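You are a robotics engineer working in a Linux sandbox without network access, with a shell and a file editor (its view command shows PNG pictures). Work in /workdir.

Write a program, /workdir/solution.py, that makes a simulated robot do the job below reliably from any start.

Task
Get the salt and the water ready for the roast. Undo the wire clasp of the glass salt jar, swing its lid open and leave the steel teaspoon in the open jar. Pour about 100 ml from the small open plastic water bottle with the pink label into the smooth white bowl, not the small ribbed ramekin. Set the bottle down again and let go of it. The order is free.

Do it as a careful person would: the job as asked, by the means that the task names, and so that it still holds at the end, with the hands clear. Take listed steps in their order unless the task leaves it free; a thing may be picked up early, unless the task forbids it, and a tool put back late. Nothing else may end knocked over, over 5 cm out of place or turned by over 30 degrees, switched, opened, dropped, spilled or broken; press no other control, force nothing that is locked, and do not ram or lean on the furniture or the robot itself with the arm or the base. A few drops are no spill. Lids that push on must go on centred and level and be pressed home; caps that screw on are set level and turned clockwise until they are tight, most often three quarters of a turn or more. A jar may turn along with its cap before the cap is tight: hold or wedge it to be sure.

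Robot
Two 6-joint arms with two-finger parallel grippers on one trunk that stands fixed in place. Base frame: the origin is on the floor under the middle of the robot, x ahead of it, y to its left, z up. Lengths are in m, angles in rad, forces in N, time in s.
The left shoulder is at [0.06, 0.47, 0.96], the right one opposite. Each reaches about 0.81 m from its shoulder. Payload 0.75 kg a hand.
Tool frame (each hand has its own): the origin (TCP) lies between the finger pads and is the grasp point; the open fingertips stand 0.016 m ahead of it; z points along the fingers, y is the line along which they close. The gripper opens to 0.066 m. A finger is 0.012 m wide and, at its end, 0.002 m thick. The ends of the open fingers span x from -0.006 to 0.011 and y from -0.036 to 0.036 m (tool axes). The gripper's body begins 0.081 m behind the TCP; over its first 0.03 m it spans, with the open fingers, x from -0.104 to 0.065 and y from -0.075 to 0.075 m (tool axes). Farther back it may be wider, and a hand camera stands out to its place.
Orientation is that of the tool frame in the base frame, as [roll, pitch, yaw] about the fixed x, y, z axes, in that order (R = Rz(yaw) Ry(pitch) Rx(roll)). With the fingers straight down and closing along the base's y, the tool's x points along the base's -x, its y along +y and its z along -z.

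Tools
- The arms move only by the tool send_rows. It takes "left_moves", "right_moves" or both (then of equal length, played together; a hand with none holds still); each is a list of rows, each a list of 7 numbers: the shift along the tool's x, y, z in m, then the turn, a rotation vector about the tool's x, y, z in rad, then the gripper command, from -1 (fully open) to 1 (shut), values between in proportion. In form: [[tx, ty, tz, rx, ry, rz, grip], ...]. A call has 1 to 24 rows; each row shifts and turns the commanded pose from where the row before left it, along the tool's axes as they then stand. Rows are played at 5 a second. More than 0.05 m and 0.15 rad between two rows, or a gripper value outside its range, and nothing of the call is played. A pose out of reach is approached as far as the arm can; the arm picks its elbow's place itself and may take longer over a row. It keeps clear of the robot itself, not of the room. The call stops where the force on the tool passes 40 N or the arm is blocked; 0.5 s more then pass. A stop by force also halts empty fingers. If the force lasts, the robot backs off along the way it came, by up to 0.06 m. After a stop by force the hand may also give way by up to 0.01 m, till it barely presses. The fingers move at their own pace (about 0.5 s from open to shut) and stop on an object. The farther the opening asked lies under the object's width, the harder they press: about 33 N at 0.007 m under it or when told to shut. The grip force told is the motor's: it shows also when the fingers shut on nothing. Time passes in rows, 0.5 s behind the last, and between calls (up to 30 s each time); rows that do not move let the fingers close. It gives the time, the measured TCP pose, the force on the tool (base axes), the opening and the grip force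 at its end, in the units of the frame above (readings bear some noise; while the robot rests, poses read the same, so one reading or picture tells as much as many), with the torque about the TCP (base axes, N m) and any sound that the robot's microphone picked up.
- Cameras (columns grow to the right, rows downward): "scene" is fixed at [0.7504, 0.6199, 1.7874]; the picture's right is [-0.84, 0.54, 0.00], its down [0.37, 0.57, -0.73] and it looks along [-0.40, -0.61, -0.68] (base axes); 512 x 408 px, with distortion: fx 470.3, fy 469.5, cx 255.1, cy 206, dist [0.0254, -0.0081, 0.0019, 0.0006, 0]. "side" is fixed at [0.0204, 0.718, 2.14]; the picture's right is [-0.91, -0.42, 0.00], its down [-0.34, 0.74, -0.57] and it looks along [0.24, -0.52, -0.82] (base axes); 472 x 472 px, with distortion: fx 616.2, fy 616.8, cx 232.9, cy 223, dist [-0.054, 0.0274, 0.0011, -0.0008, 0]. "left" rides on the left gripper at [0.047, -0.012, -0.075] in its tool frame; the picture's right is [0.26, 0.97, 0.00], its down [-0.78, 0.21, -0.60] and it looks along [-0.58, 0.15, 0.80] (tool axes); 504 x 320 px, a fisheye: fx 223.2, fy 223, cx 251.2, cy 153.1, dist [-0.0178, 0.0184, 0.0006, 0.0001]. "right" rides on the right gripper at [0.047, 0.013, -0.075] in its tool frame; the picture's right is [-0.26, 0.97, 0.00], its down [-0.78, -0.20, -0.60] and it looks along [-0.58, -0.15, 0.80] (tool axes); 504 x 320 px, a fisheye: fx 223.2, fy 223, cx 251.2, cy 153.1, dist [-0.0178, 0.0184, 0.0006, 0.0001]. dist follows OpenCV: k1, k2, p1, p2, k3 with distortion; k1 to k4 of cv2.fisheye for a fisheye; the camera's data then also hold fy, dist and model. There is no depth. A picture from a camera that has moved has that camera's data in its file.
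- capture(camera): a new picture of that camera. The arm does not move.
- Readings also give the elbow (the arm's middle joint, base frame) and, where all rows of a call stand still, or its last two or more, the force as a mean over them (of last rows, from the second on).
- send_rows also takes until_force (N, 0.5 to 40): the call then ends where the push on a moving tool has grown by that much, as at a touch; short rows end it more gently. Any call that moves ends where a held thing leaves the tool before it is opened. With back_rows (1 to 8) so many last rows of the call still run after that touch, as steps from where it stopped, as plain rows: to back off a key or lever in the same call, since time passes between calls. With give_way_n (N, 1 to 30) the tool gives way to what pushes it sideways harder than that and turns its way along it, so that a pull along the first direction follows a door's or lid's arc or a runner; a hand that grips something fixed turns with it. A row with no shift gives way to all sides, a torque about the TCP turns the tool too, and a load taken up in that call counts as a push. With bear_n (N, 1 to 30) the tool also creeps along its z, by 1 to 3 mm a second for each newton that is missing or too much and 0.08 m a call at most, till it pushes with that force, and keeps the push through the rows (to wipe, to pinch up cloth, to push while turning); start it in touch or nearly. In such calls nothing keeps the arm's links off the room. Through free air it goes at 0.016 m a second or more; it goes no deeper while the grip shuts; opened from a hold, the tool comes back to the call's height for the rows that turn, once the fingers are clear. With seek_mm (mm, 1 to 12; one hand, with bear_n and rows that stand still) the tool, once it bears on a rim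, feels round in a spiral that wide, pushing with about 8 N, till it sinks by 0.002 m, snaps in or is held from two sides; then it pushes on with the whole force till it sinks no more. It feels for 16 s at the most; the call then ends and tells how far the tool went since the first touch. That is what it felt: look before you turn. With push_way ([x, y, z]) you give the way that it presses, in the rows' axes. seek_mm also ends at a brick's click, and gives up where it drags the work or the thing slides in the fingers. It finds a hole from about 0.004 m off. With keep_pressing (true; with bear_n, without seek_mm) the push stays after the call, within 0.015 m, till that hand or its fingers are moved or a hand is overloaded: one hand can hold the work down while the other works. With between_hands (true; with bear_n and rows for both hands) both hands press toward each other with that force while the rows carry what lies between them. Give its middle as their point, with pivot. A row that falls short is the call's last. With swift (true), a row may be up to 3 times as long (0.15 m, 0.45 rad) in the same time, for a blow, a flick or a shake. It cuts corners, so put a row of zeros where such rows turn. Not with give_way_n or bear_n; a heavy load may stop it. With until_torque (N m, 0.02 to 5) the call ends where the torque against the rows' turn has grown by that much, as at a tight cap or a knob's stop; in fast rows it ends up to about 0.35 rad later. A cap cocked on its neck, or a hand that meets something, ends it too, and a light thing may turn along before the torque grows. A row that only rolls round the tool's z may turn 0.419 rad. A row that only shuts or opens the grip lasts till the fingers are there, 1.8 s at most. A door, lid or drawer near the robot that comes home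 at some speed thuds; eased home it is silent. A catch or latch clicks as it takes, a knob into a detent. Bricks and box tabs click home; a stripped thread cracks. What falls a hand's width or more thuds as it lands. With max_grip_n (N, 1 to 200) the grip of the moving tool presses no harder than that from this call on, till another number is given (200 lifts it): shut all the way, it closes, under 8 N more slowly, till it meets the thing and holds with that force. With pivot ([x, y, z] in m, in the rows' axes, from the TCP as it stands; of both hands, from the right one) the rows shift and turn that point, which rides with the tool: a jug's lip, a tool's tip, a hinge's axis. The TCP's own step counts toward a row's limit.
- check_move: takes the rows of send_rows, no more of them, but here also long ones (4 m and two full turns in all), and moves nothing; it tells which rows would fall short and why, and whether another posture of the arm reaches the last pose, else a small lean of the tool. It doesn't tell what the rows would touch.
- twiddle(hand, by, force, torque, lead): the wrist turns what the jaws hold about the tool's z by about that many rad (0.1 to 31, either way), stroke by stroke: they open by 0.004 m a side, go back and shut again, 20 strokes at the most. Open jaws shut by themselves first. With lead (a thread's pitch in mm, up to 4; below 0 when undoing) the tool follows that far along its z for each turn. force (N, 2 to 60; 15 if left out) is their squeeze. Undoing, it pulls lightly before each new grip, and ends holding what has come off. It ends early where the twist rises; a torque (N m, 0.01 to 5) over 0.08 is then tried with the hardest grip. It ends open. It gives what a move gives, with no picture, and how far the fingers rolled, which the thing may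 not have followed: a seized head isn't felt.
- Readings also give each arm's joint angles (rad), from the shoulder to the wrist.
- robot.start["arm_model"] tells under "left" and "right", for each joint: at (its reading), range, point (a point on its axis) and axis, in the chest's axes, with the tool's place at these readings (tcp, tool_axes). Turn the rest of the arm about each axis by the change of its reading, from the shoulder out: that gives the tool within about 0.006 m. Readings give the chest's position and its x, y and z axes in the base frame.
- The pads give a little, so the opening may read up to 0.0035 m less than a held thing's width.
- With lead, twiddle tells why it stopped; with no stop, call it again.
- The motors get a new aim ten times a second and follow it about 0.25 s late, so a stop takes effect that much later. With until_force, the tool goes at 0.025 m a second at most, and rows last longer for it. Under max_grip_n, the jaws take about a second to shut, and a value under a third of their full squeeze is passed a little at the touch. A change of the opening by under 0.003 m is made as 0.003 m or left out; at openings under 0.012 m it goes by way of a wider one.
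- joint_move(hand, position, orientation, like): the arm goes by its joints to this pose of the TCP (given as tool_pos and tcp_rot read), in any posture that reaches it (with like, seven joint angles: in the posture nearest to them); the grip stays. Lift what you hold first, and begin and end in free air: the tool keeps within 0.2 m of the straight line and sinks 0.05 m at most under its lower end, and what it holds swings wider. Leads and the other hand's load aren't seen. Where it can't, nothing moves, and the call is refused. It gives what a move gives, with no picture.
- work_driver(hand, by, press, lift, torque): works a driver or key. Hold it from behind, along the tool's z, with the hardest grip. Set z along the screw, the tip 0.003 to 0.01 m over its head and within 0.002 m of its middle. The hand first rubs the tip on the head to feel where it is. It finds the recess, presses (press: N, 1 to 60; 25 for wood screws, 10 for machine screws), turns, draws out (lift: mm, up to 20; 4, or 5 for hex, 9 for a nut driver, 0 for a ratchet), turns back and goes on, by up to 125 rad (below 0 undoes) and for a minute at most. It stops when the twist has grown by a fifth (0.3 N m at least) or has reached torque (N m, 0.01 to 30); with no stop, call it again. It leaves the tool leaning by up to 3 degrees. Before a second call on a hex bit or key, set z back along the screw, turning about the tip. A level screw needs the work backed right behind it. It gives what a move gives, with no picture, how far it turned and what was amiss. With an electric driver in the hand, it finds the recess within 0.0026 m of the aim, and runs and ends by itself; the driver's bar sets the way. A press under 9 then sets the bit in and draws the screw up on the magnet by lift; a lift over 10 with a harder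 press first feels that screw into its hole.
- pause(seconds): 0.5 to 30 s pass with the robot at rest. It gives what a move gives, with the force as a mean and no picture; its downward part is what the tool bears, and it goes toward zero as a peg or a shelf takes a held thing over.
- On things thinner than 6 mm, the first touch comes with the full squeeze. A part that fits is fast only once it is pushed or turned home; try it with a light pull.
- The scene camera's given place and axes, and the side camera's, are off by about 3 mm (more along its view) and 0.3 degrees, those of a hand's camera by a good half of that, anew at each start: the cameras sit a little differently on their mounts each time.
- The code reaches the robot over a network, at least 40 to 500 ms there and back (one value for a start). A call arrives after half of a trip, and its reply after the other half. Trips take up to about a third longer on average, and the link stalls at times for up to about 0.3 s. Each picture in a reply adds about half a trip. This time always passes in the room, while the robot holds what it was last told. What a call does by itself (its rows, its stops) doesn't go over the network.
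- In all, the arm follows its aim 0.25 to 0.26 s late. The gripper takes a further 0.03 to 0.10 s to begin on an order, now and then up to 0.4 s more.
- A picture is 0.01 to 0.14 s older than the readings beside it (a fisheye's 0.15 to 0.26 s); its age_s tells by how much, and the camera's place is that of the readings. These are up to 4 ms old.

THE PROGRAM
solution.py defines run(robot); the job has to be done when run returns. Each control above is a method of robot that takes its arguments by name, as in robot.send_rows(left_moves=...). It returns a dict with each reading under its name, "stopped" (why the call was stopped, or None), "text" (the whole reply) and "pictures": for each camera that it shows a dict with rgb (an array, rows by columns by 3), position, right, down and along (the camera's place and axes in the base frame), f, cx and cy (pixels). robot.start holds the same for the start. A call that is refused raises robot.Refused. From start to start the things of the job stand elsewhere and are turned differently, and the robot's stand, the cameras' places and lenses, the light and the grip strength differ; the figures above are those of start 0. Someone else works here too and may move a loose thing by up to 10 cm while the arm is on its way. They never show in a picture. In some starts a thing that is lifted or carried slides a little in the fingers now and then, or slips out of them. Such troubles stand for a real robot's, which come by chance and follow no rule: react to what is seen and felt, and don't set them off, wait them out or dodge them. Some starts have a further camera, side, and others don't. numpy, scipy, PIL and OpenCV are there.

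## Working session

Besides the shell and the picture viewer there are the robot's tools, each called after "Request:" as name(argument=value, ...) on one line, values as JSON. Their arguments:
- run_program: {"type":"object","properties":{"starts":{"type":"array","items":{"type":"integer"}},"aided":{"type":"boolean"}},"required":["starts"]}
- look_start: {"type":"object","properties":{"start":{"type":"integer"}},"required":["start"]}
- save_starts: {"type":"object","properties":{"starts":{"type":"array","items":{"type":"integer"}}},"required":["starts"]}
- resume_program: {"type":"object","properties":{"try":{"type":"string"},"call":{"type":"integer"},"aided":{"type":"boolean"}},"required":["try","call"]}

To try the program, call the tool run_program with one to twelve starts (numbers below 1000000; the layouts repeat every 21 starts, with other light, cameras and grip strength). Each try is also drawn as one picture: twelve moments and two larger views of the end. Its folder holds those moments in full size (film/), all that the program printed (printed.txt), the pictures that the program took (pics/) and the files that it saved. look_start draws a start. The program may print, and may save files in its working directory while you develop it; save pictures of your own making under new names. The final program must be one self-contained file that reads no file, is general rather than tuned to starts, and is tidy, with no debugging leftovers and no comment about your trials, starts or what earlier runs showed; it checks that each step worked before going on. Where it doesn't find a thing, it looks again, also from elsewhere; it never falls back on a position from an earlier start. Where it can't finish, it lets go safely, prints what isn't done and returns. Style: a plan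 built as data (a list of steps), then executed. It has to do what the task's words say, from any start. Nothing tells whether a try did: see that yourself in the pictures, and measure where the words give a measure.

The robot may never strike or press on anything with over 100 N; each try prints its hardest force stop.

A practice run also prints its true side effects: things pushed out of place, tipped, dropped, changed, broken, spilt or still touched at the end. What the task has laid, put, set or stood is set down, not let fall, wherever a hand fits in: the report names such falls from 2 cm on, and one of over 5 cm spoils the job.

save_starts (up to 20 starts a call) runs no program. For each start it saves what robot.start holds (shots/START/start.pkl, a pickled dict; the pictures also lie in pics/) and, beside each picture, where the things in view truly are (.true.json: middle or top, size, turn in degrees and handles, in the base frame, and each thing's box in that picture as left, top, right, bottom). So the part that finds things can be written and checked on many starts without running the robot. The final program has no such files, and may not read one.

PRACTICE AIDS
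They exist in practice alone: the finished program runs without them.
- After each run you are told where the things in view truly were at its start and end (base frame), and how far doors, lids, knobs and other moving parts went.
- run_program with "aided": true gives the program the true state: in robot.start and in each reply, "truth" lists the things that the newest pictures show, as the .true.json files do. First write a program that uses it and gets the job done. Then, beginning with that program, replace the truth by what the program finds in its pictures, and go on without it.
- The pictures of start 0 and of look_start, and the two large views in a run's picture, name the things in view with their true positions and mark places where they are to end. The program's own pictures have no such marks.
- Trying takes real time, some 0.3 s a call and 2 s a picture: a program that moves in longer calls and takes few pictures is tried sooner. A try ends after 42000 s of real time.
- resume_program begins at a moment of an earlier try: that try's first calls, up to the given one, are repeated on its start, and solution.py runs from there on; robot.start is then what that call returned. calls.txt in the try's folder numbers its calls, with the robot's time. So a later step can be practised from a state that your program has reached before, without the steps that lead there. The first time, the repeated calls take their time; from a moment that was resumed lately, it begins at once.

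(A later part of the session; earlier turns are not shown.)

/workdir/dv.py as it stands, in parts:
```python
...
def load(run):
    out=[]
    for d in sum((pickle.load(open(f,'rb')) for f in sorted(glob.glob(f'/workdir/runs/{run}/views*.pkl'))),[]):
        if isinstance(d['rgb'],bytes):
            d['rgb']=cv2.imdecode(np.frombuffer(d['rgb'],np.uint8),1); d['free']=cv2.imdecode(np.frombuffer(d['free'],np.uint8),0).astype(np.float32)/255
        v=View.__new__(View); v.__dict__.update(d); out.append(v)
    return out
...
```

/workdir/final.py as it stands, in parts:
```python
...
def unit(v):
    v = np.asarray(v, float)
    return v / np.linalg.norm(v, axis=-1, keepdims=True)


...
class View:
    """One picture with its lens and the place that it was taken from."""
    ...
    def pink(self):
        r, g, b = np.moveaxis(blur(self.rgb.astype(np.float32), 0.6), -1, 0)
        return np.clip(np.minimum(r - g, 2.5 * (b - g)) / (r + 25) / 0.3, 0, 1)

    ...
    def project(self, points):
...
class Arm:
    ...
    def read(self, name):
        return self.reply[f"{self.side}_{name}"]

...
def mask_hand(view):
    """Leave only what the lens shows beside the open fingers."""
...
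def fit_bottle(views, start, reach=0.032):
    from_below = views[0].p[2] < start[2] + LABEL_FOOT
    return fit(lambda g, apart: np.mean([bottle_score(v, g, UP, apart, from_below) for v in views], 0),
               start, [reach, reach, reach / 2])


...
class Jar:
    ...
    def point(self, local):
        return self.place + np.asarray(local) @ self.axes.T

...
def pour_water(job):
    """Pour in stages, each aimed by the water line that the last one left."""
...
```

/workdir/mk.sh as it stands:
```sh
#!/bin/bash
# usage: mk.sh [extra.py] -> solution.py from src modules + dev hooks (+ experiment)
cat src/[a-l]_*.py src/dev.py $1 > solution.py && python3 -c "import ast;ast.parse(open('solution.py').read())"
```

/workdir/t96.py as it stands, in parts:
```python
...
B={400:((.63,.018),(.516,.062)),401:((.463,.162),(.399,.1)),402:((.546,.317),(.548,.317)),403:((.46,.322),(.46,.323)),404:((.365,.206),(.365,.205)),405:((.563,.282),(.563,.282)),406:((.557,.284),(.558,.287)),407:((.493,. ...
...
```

View /workdir/m.png

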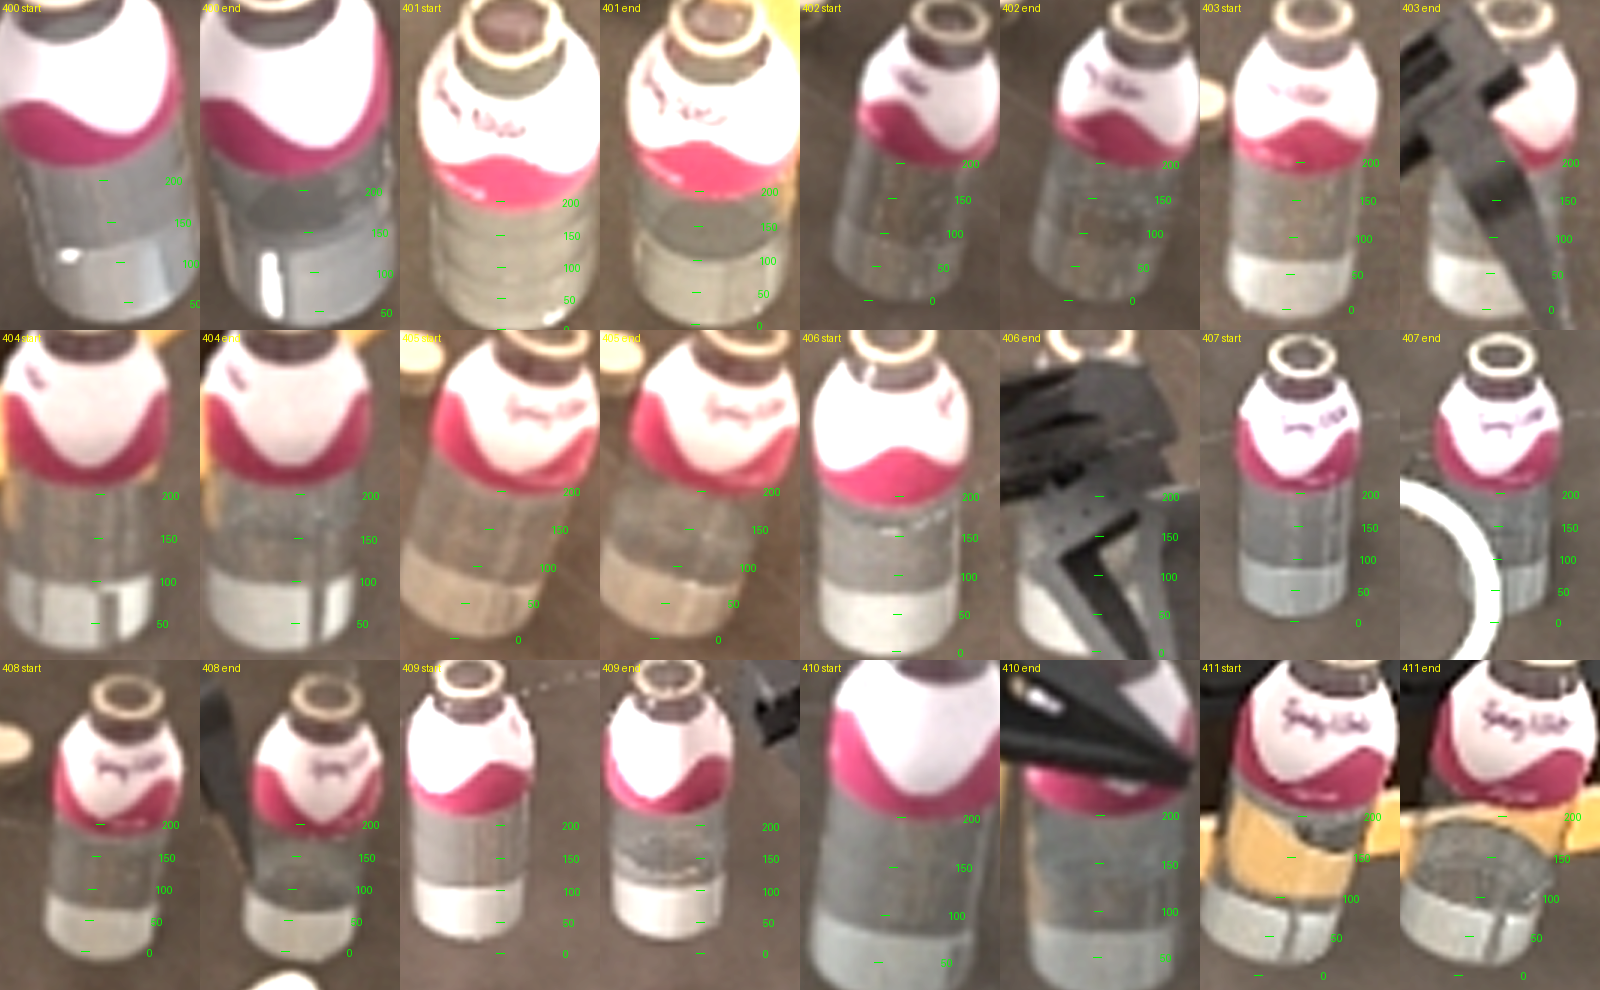

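View /workdir/m2.png

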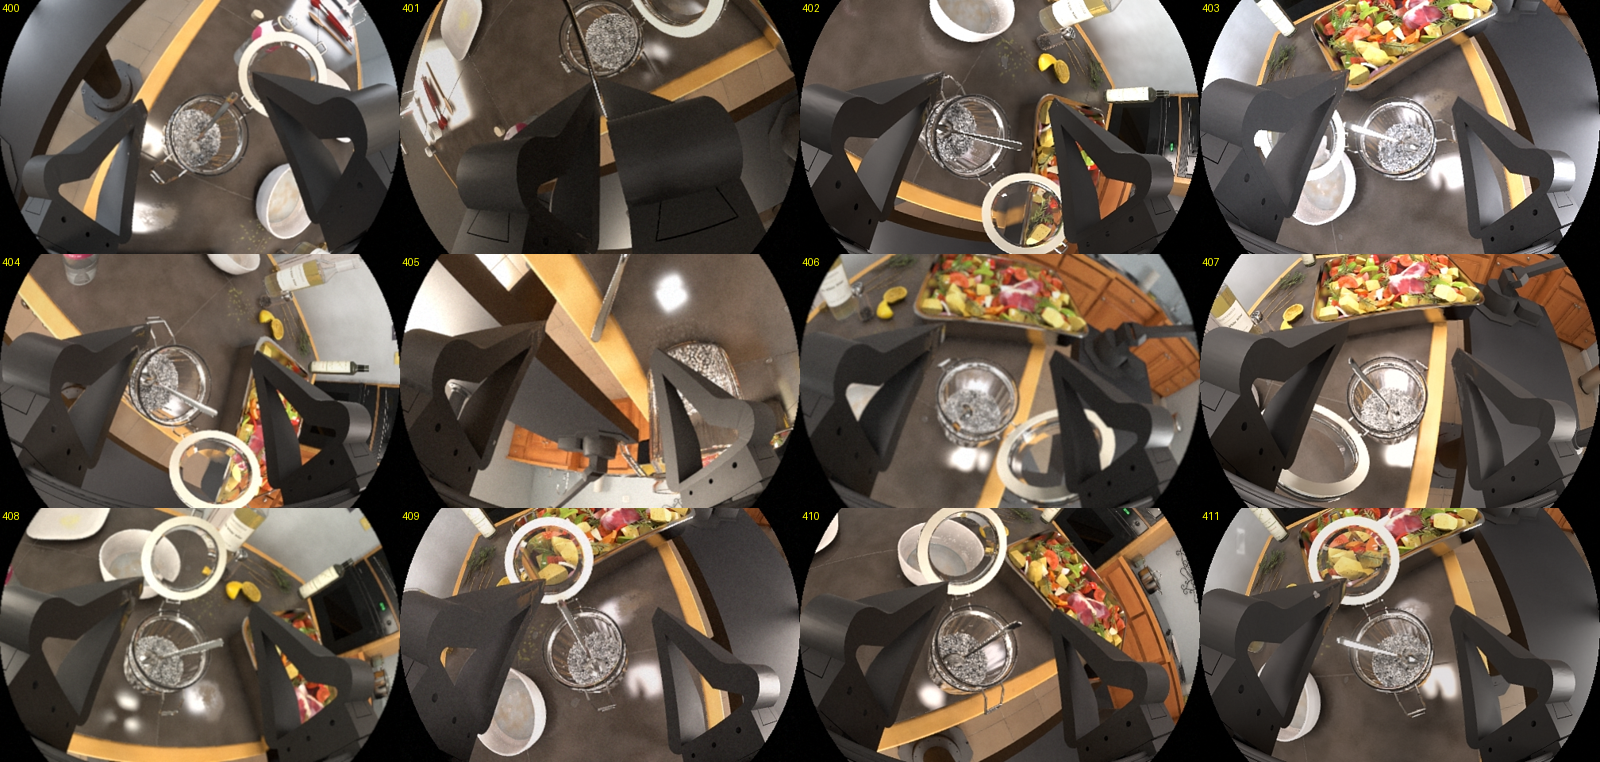

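```bash
cd /workdir; cat > t97.py <<'E'
import final as F, numpy as np, json, glob, cv2
from PIL import Image, ImageDraw
from multiprocessing import Pool
exec([l for l in open('t96.py') if l.startswith('B=')][0])
def V(f):
    d=json.load(open(f[:-4]+'.json')); d['rgb']=np.array(Image.open(f).convert('RGB')); v=F.View(d,f[:-4].split('_')[-1]); F.mask_hand(v); return v
def one(s):
    fs=[x for x in sorted(glob.glob(f'runs/038_start{s}/pics/*.png')) if 'scene' not in x and 'side' not in x]
    vs=[V(f) for f in fs]
    big=[i for i,v in enumerate(vs) if (v.pink[:,150:350]>.6).sum()>5000]
    out=[]
    for k,rng in enumerate((range(big[0]-2,big[0]+1),range(big[-1],big[-1]+3))):
        foot=np.r_[B[s][k],F.TABLE]
        c=[(F.fit_bottle([vs[i]],foot,.02),i) for i in rng if np.linalg.norm((vs[i].p-foot)[:2])>.11 and vs[i].p[2]<1.1]
        if not c: out.append(None); continue
        (foot,sc),i=max(c,key=lambda t:t[0][1]); v=vs[i]; to=F.unit((v.p-foot)*[1,1,0]); side=np.cross(F.UP,to)
        a=np.linspace(-1.1,1.1,170)[None,:,None]; h=np.linspace(.1,0,330)[:,None,None]
        P=foot+.028*(np.cos(a)*to+np.sin(a)*side)+h*F.UP; q=v.project(P).astype(np.float32)
        im=Image.new('RGB',(200,330)); im.paste(Image.fromarray(cv2.remap(v.rgb,q[...,0],q[...,1],cv2.INTER_CUBIC)),(0,0)); d=ImageDraw.Draw(im)
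        for ml in range(20,221,20):
            y=330*(1-(.001+ml*1e-6/(np.pi*.0275**2))/.1); d.line([160,y,172,y],fill=(0,255,0)); d.point([85,y],fill=(0,255,0)); d.text((175,y-5),str(ml),fill=(0,255,0))
        d.text((2,2),f"{s} {'end' if k else 'start'} {sc:.2f}",fill=(255,255,0)); out.append(im)
    return out
m=Image.new('RGB',(1600,990))
with Pool(4) as p: R=p.map(one,list(B))
for i,r in enumerate(R):
    for k,im in enumerate(r):
        if im: m.paste(im,(((2*i+k)%8)*200,(i//4)*330))
m.save('m.png')
E
timeout 500 python3 t97.py 2>&1 | tail -3
```

```text
    raise self._value
IndexError: list index out of range
```

View /workdir/m.png

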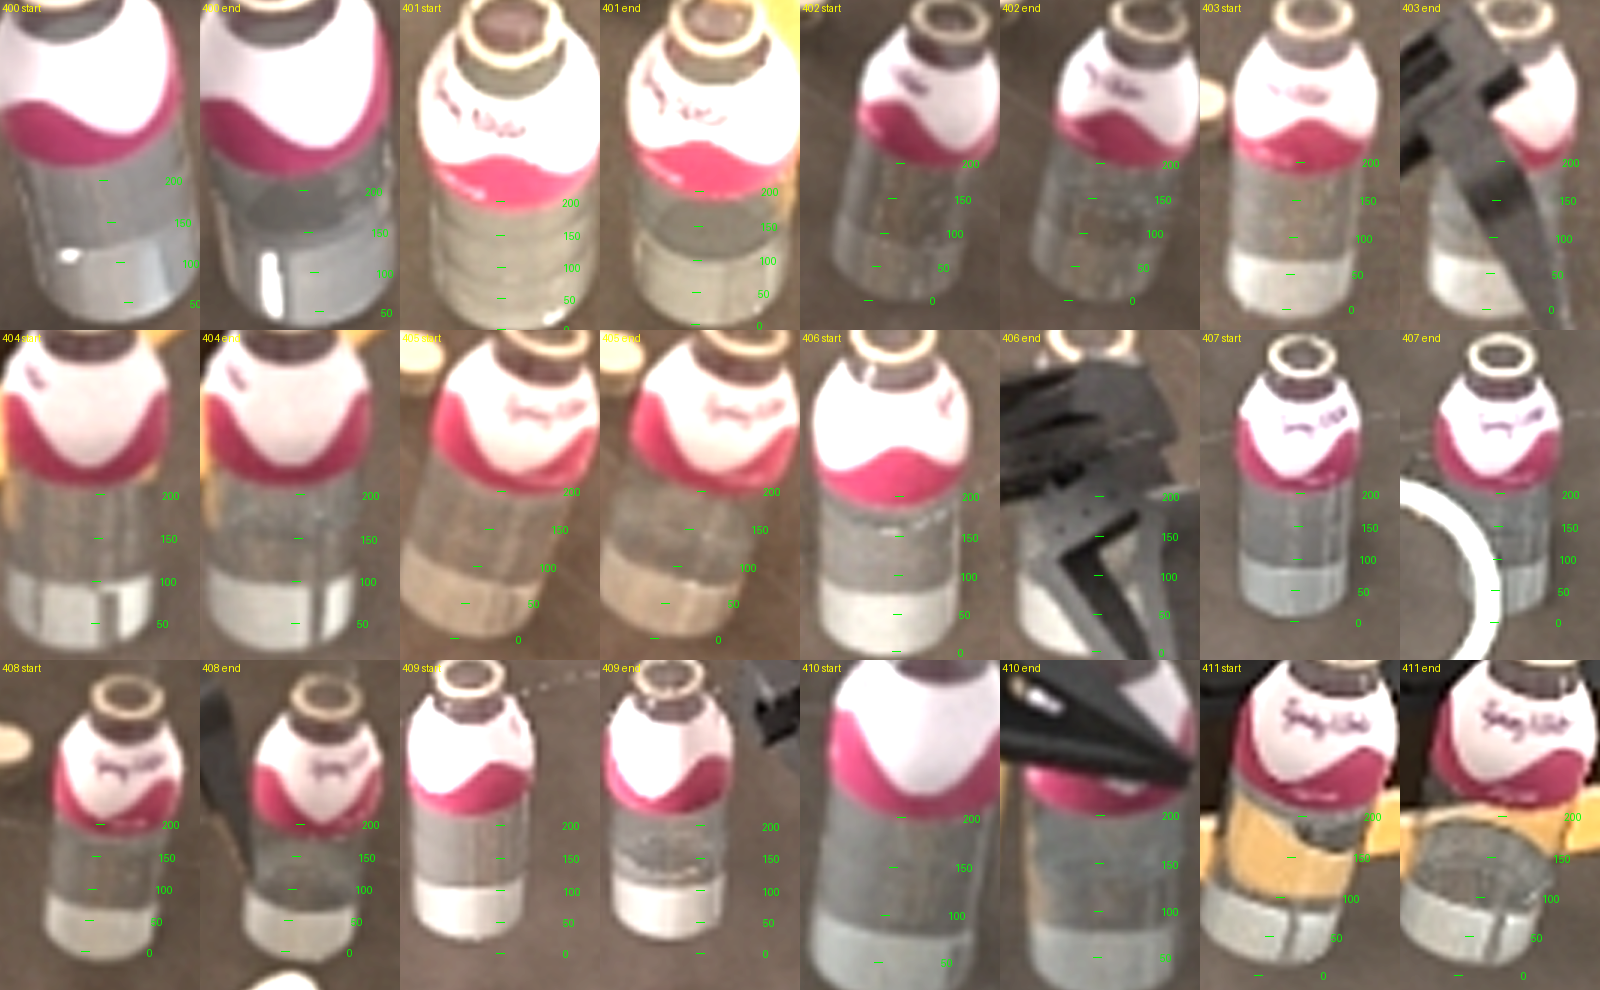

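```bash
cd /workdir; python3 - <<'E'
s=open('t97.py').read()
a=s.index("    big=["); b=s.index("        if not c:")
s=s[:a]+'''    out=[]
    for k in (0,1):
        foot=np.r_[B[s][k],F.TABLE]
        ok=[i for i,v in enumerate(vs) if .115<np.linalg.norm((v.p-foot)[:2])<.2 and v.p[2]<1.09 and F.unit(foot+.07*F.UP-v.p)@v.axes[:,2]>.85]
        c=[t for t in [(F.fit_bottle([vs[i]],foot,.02),i) for i in ok] if t[0][1]>.3]
        c=c[-1:] if k else c[:1]
'''+s[b:]
open('t97.py','w').write(s)
E
timeout 500 python3 t97.py 2>&1 | tail -3
```

```text
(no output)
```

View /workdir/m.png

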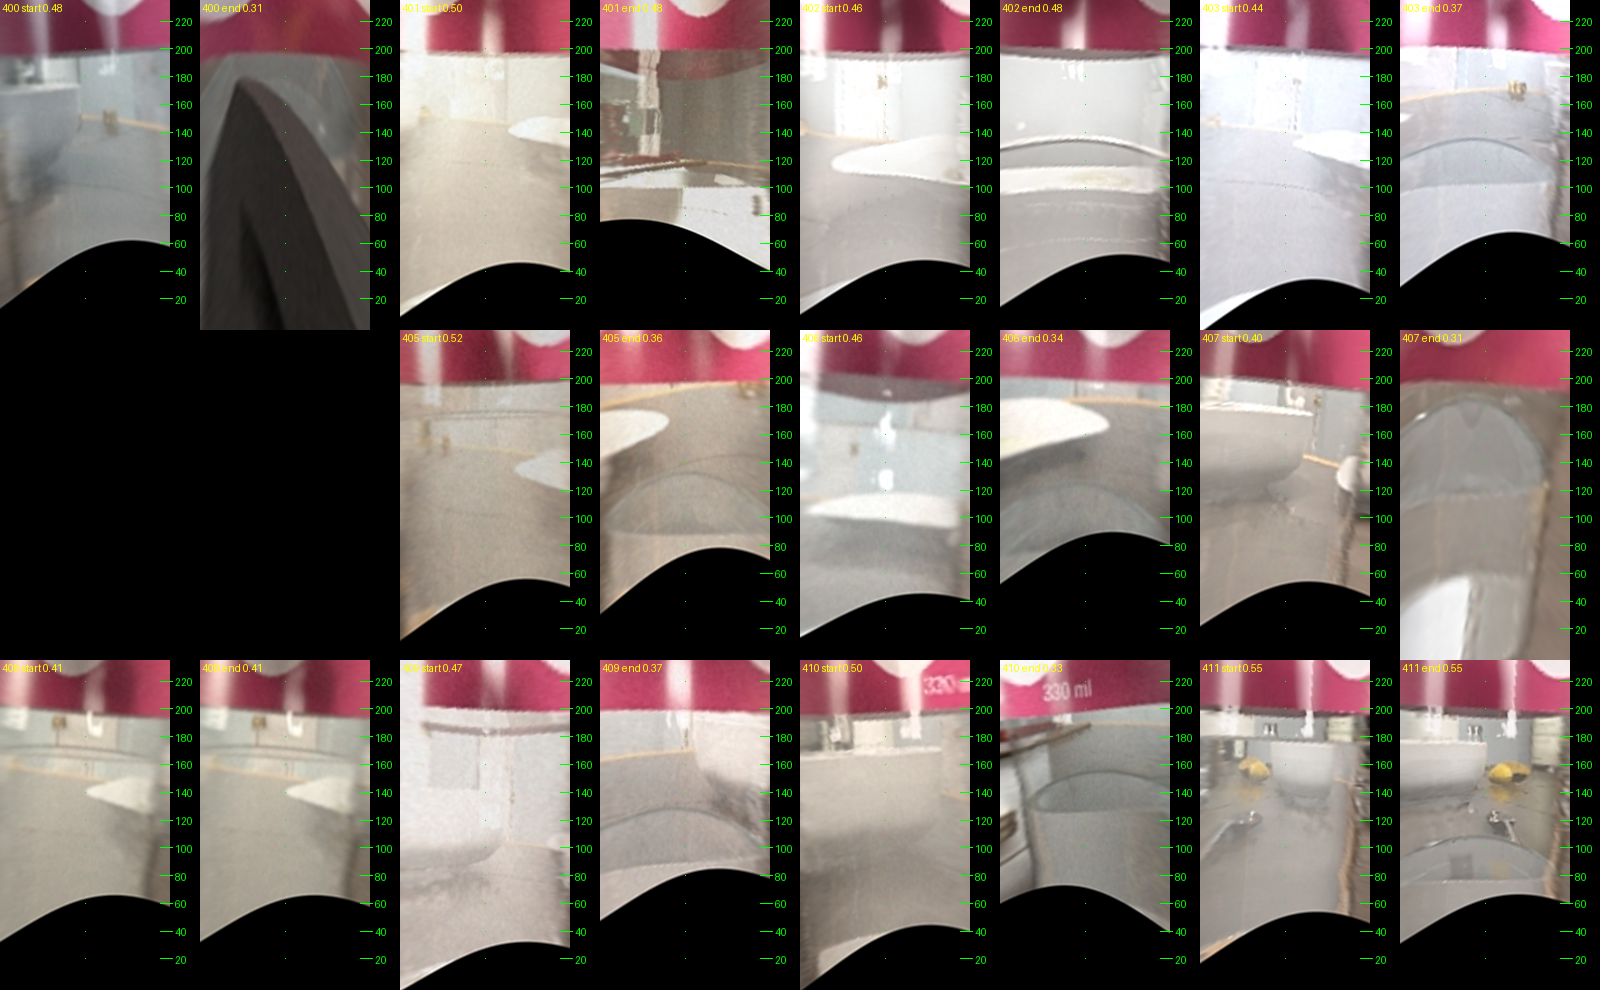

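```bash
cd /workdir; cat > x7.py <<'E'


_whole_run = run


def run(robot):
    if "truth" in robot.start:
        pour_water.__globals__["WANTED"] = -30.0
    _whole_run(robot)
E
grep -n "WANTED" src/*.py | cut -c1-140; ./mk.sh x7.py
```

```text
src/i_water.py:5:WANTED, NEAR_ENOUGH = 100.0, 7.0
src/i_water.py:241:        goal, lag = job.full - WANTED, -0.01
```

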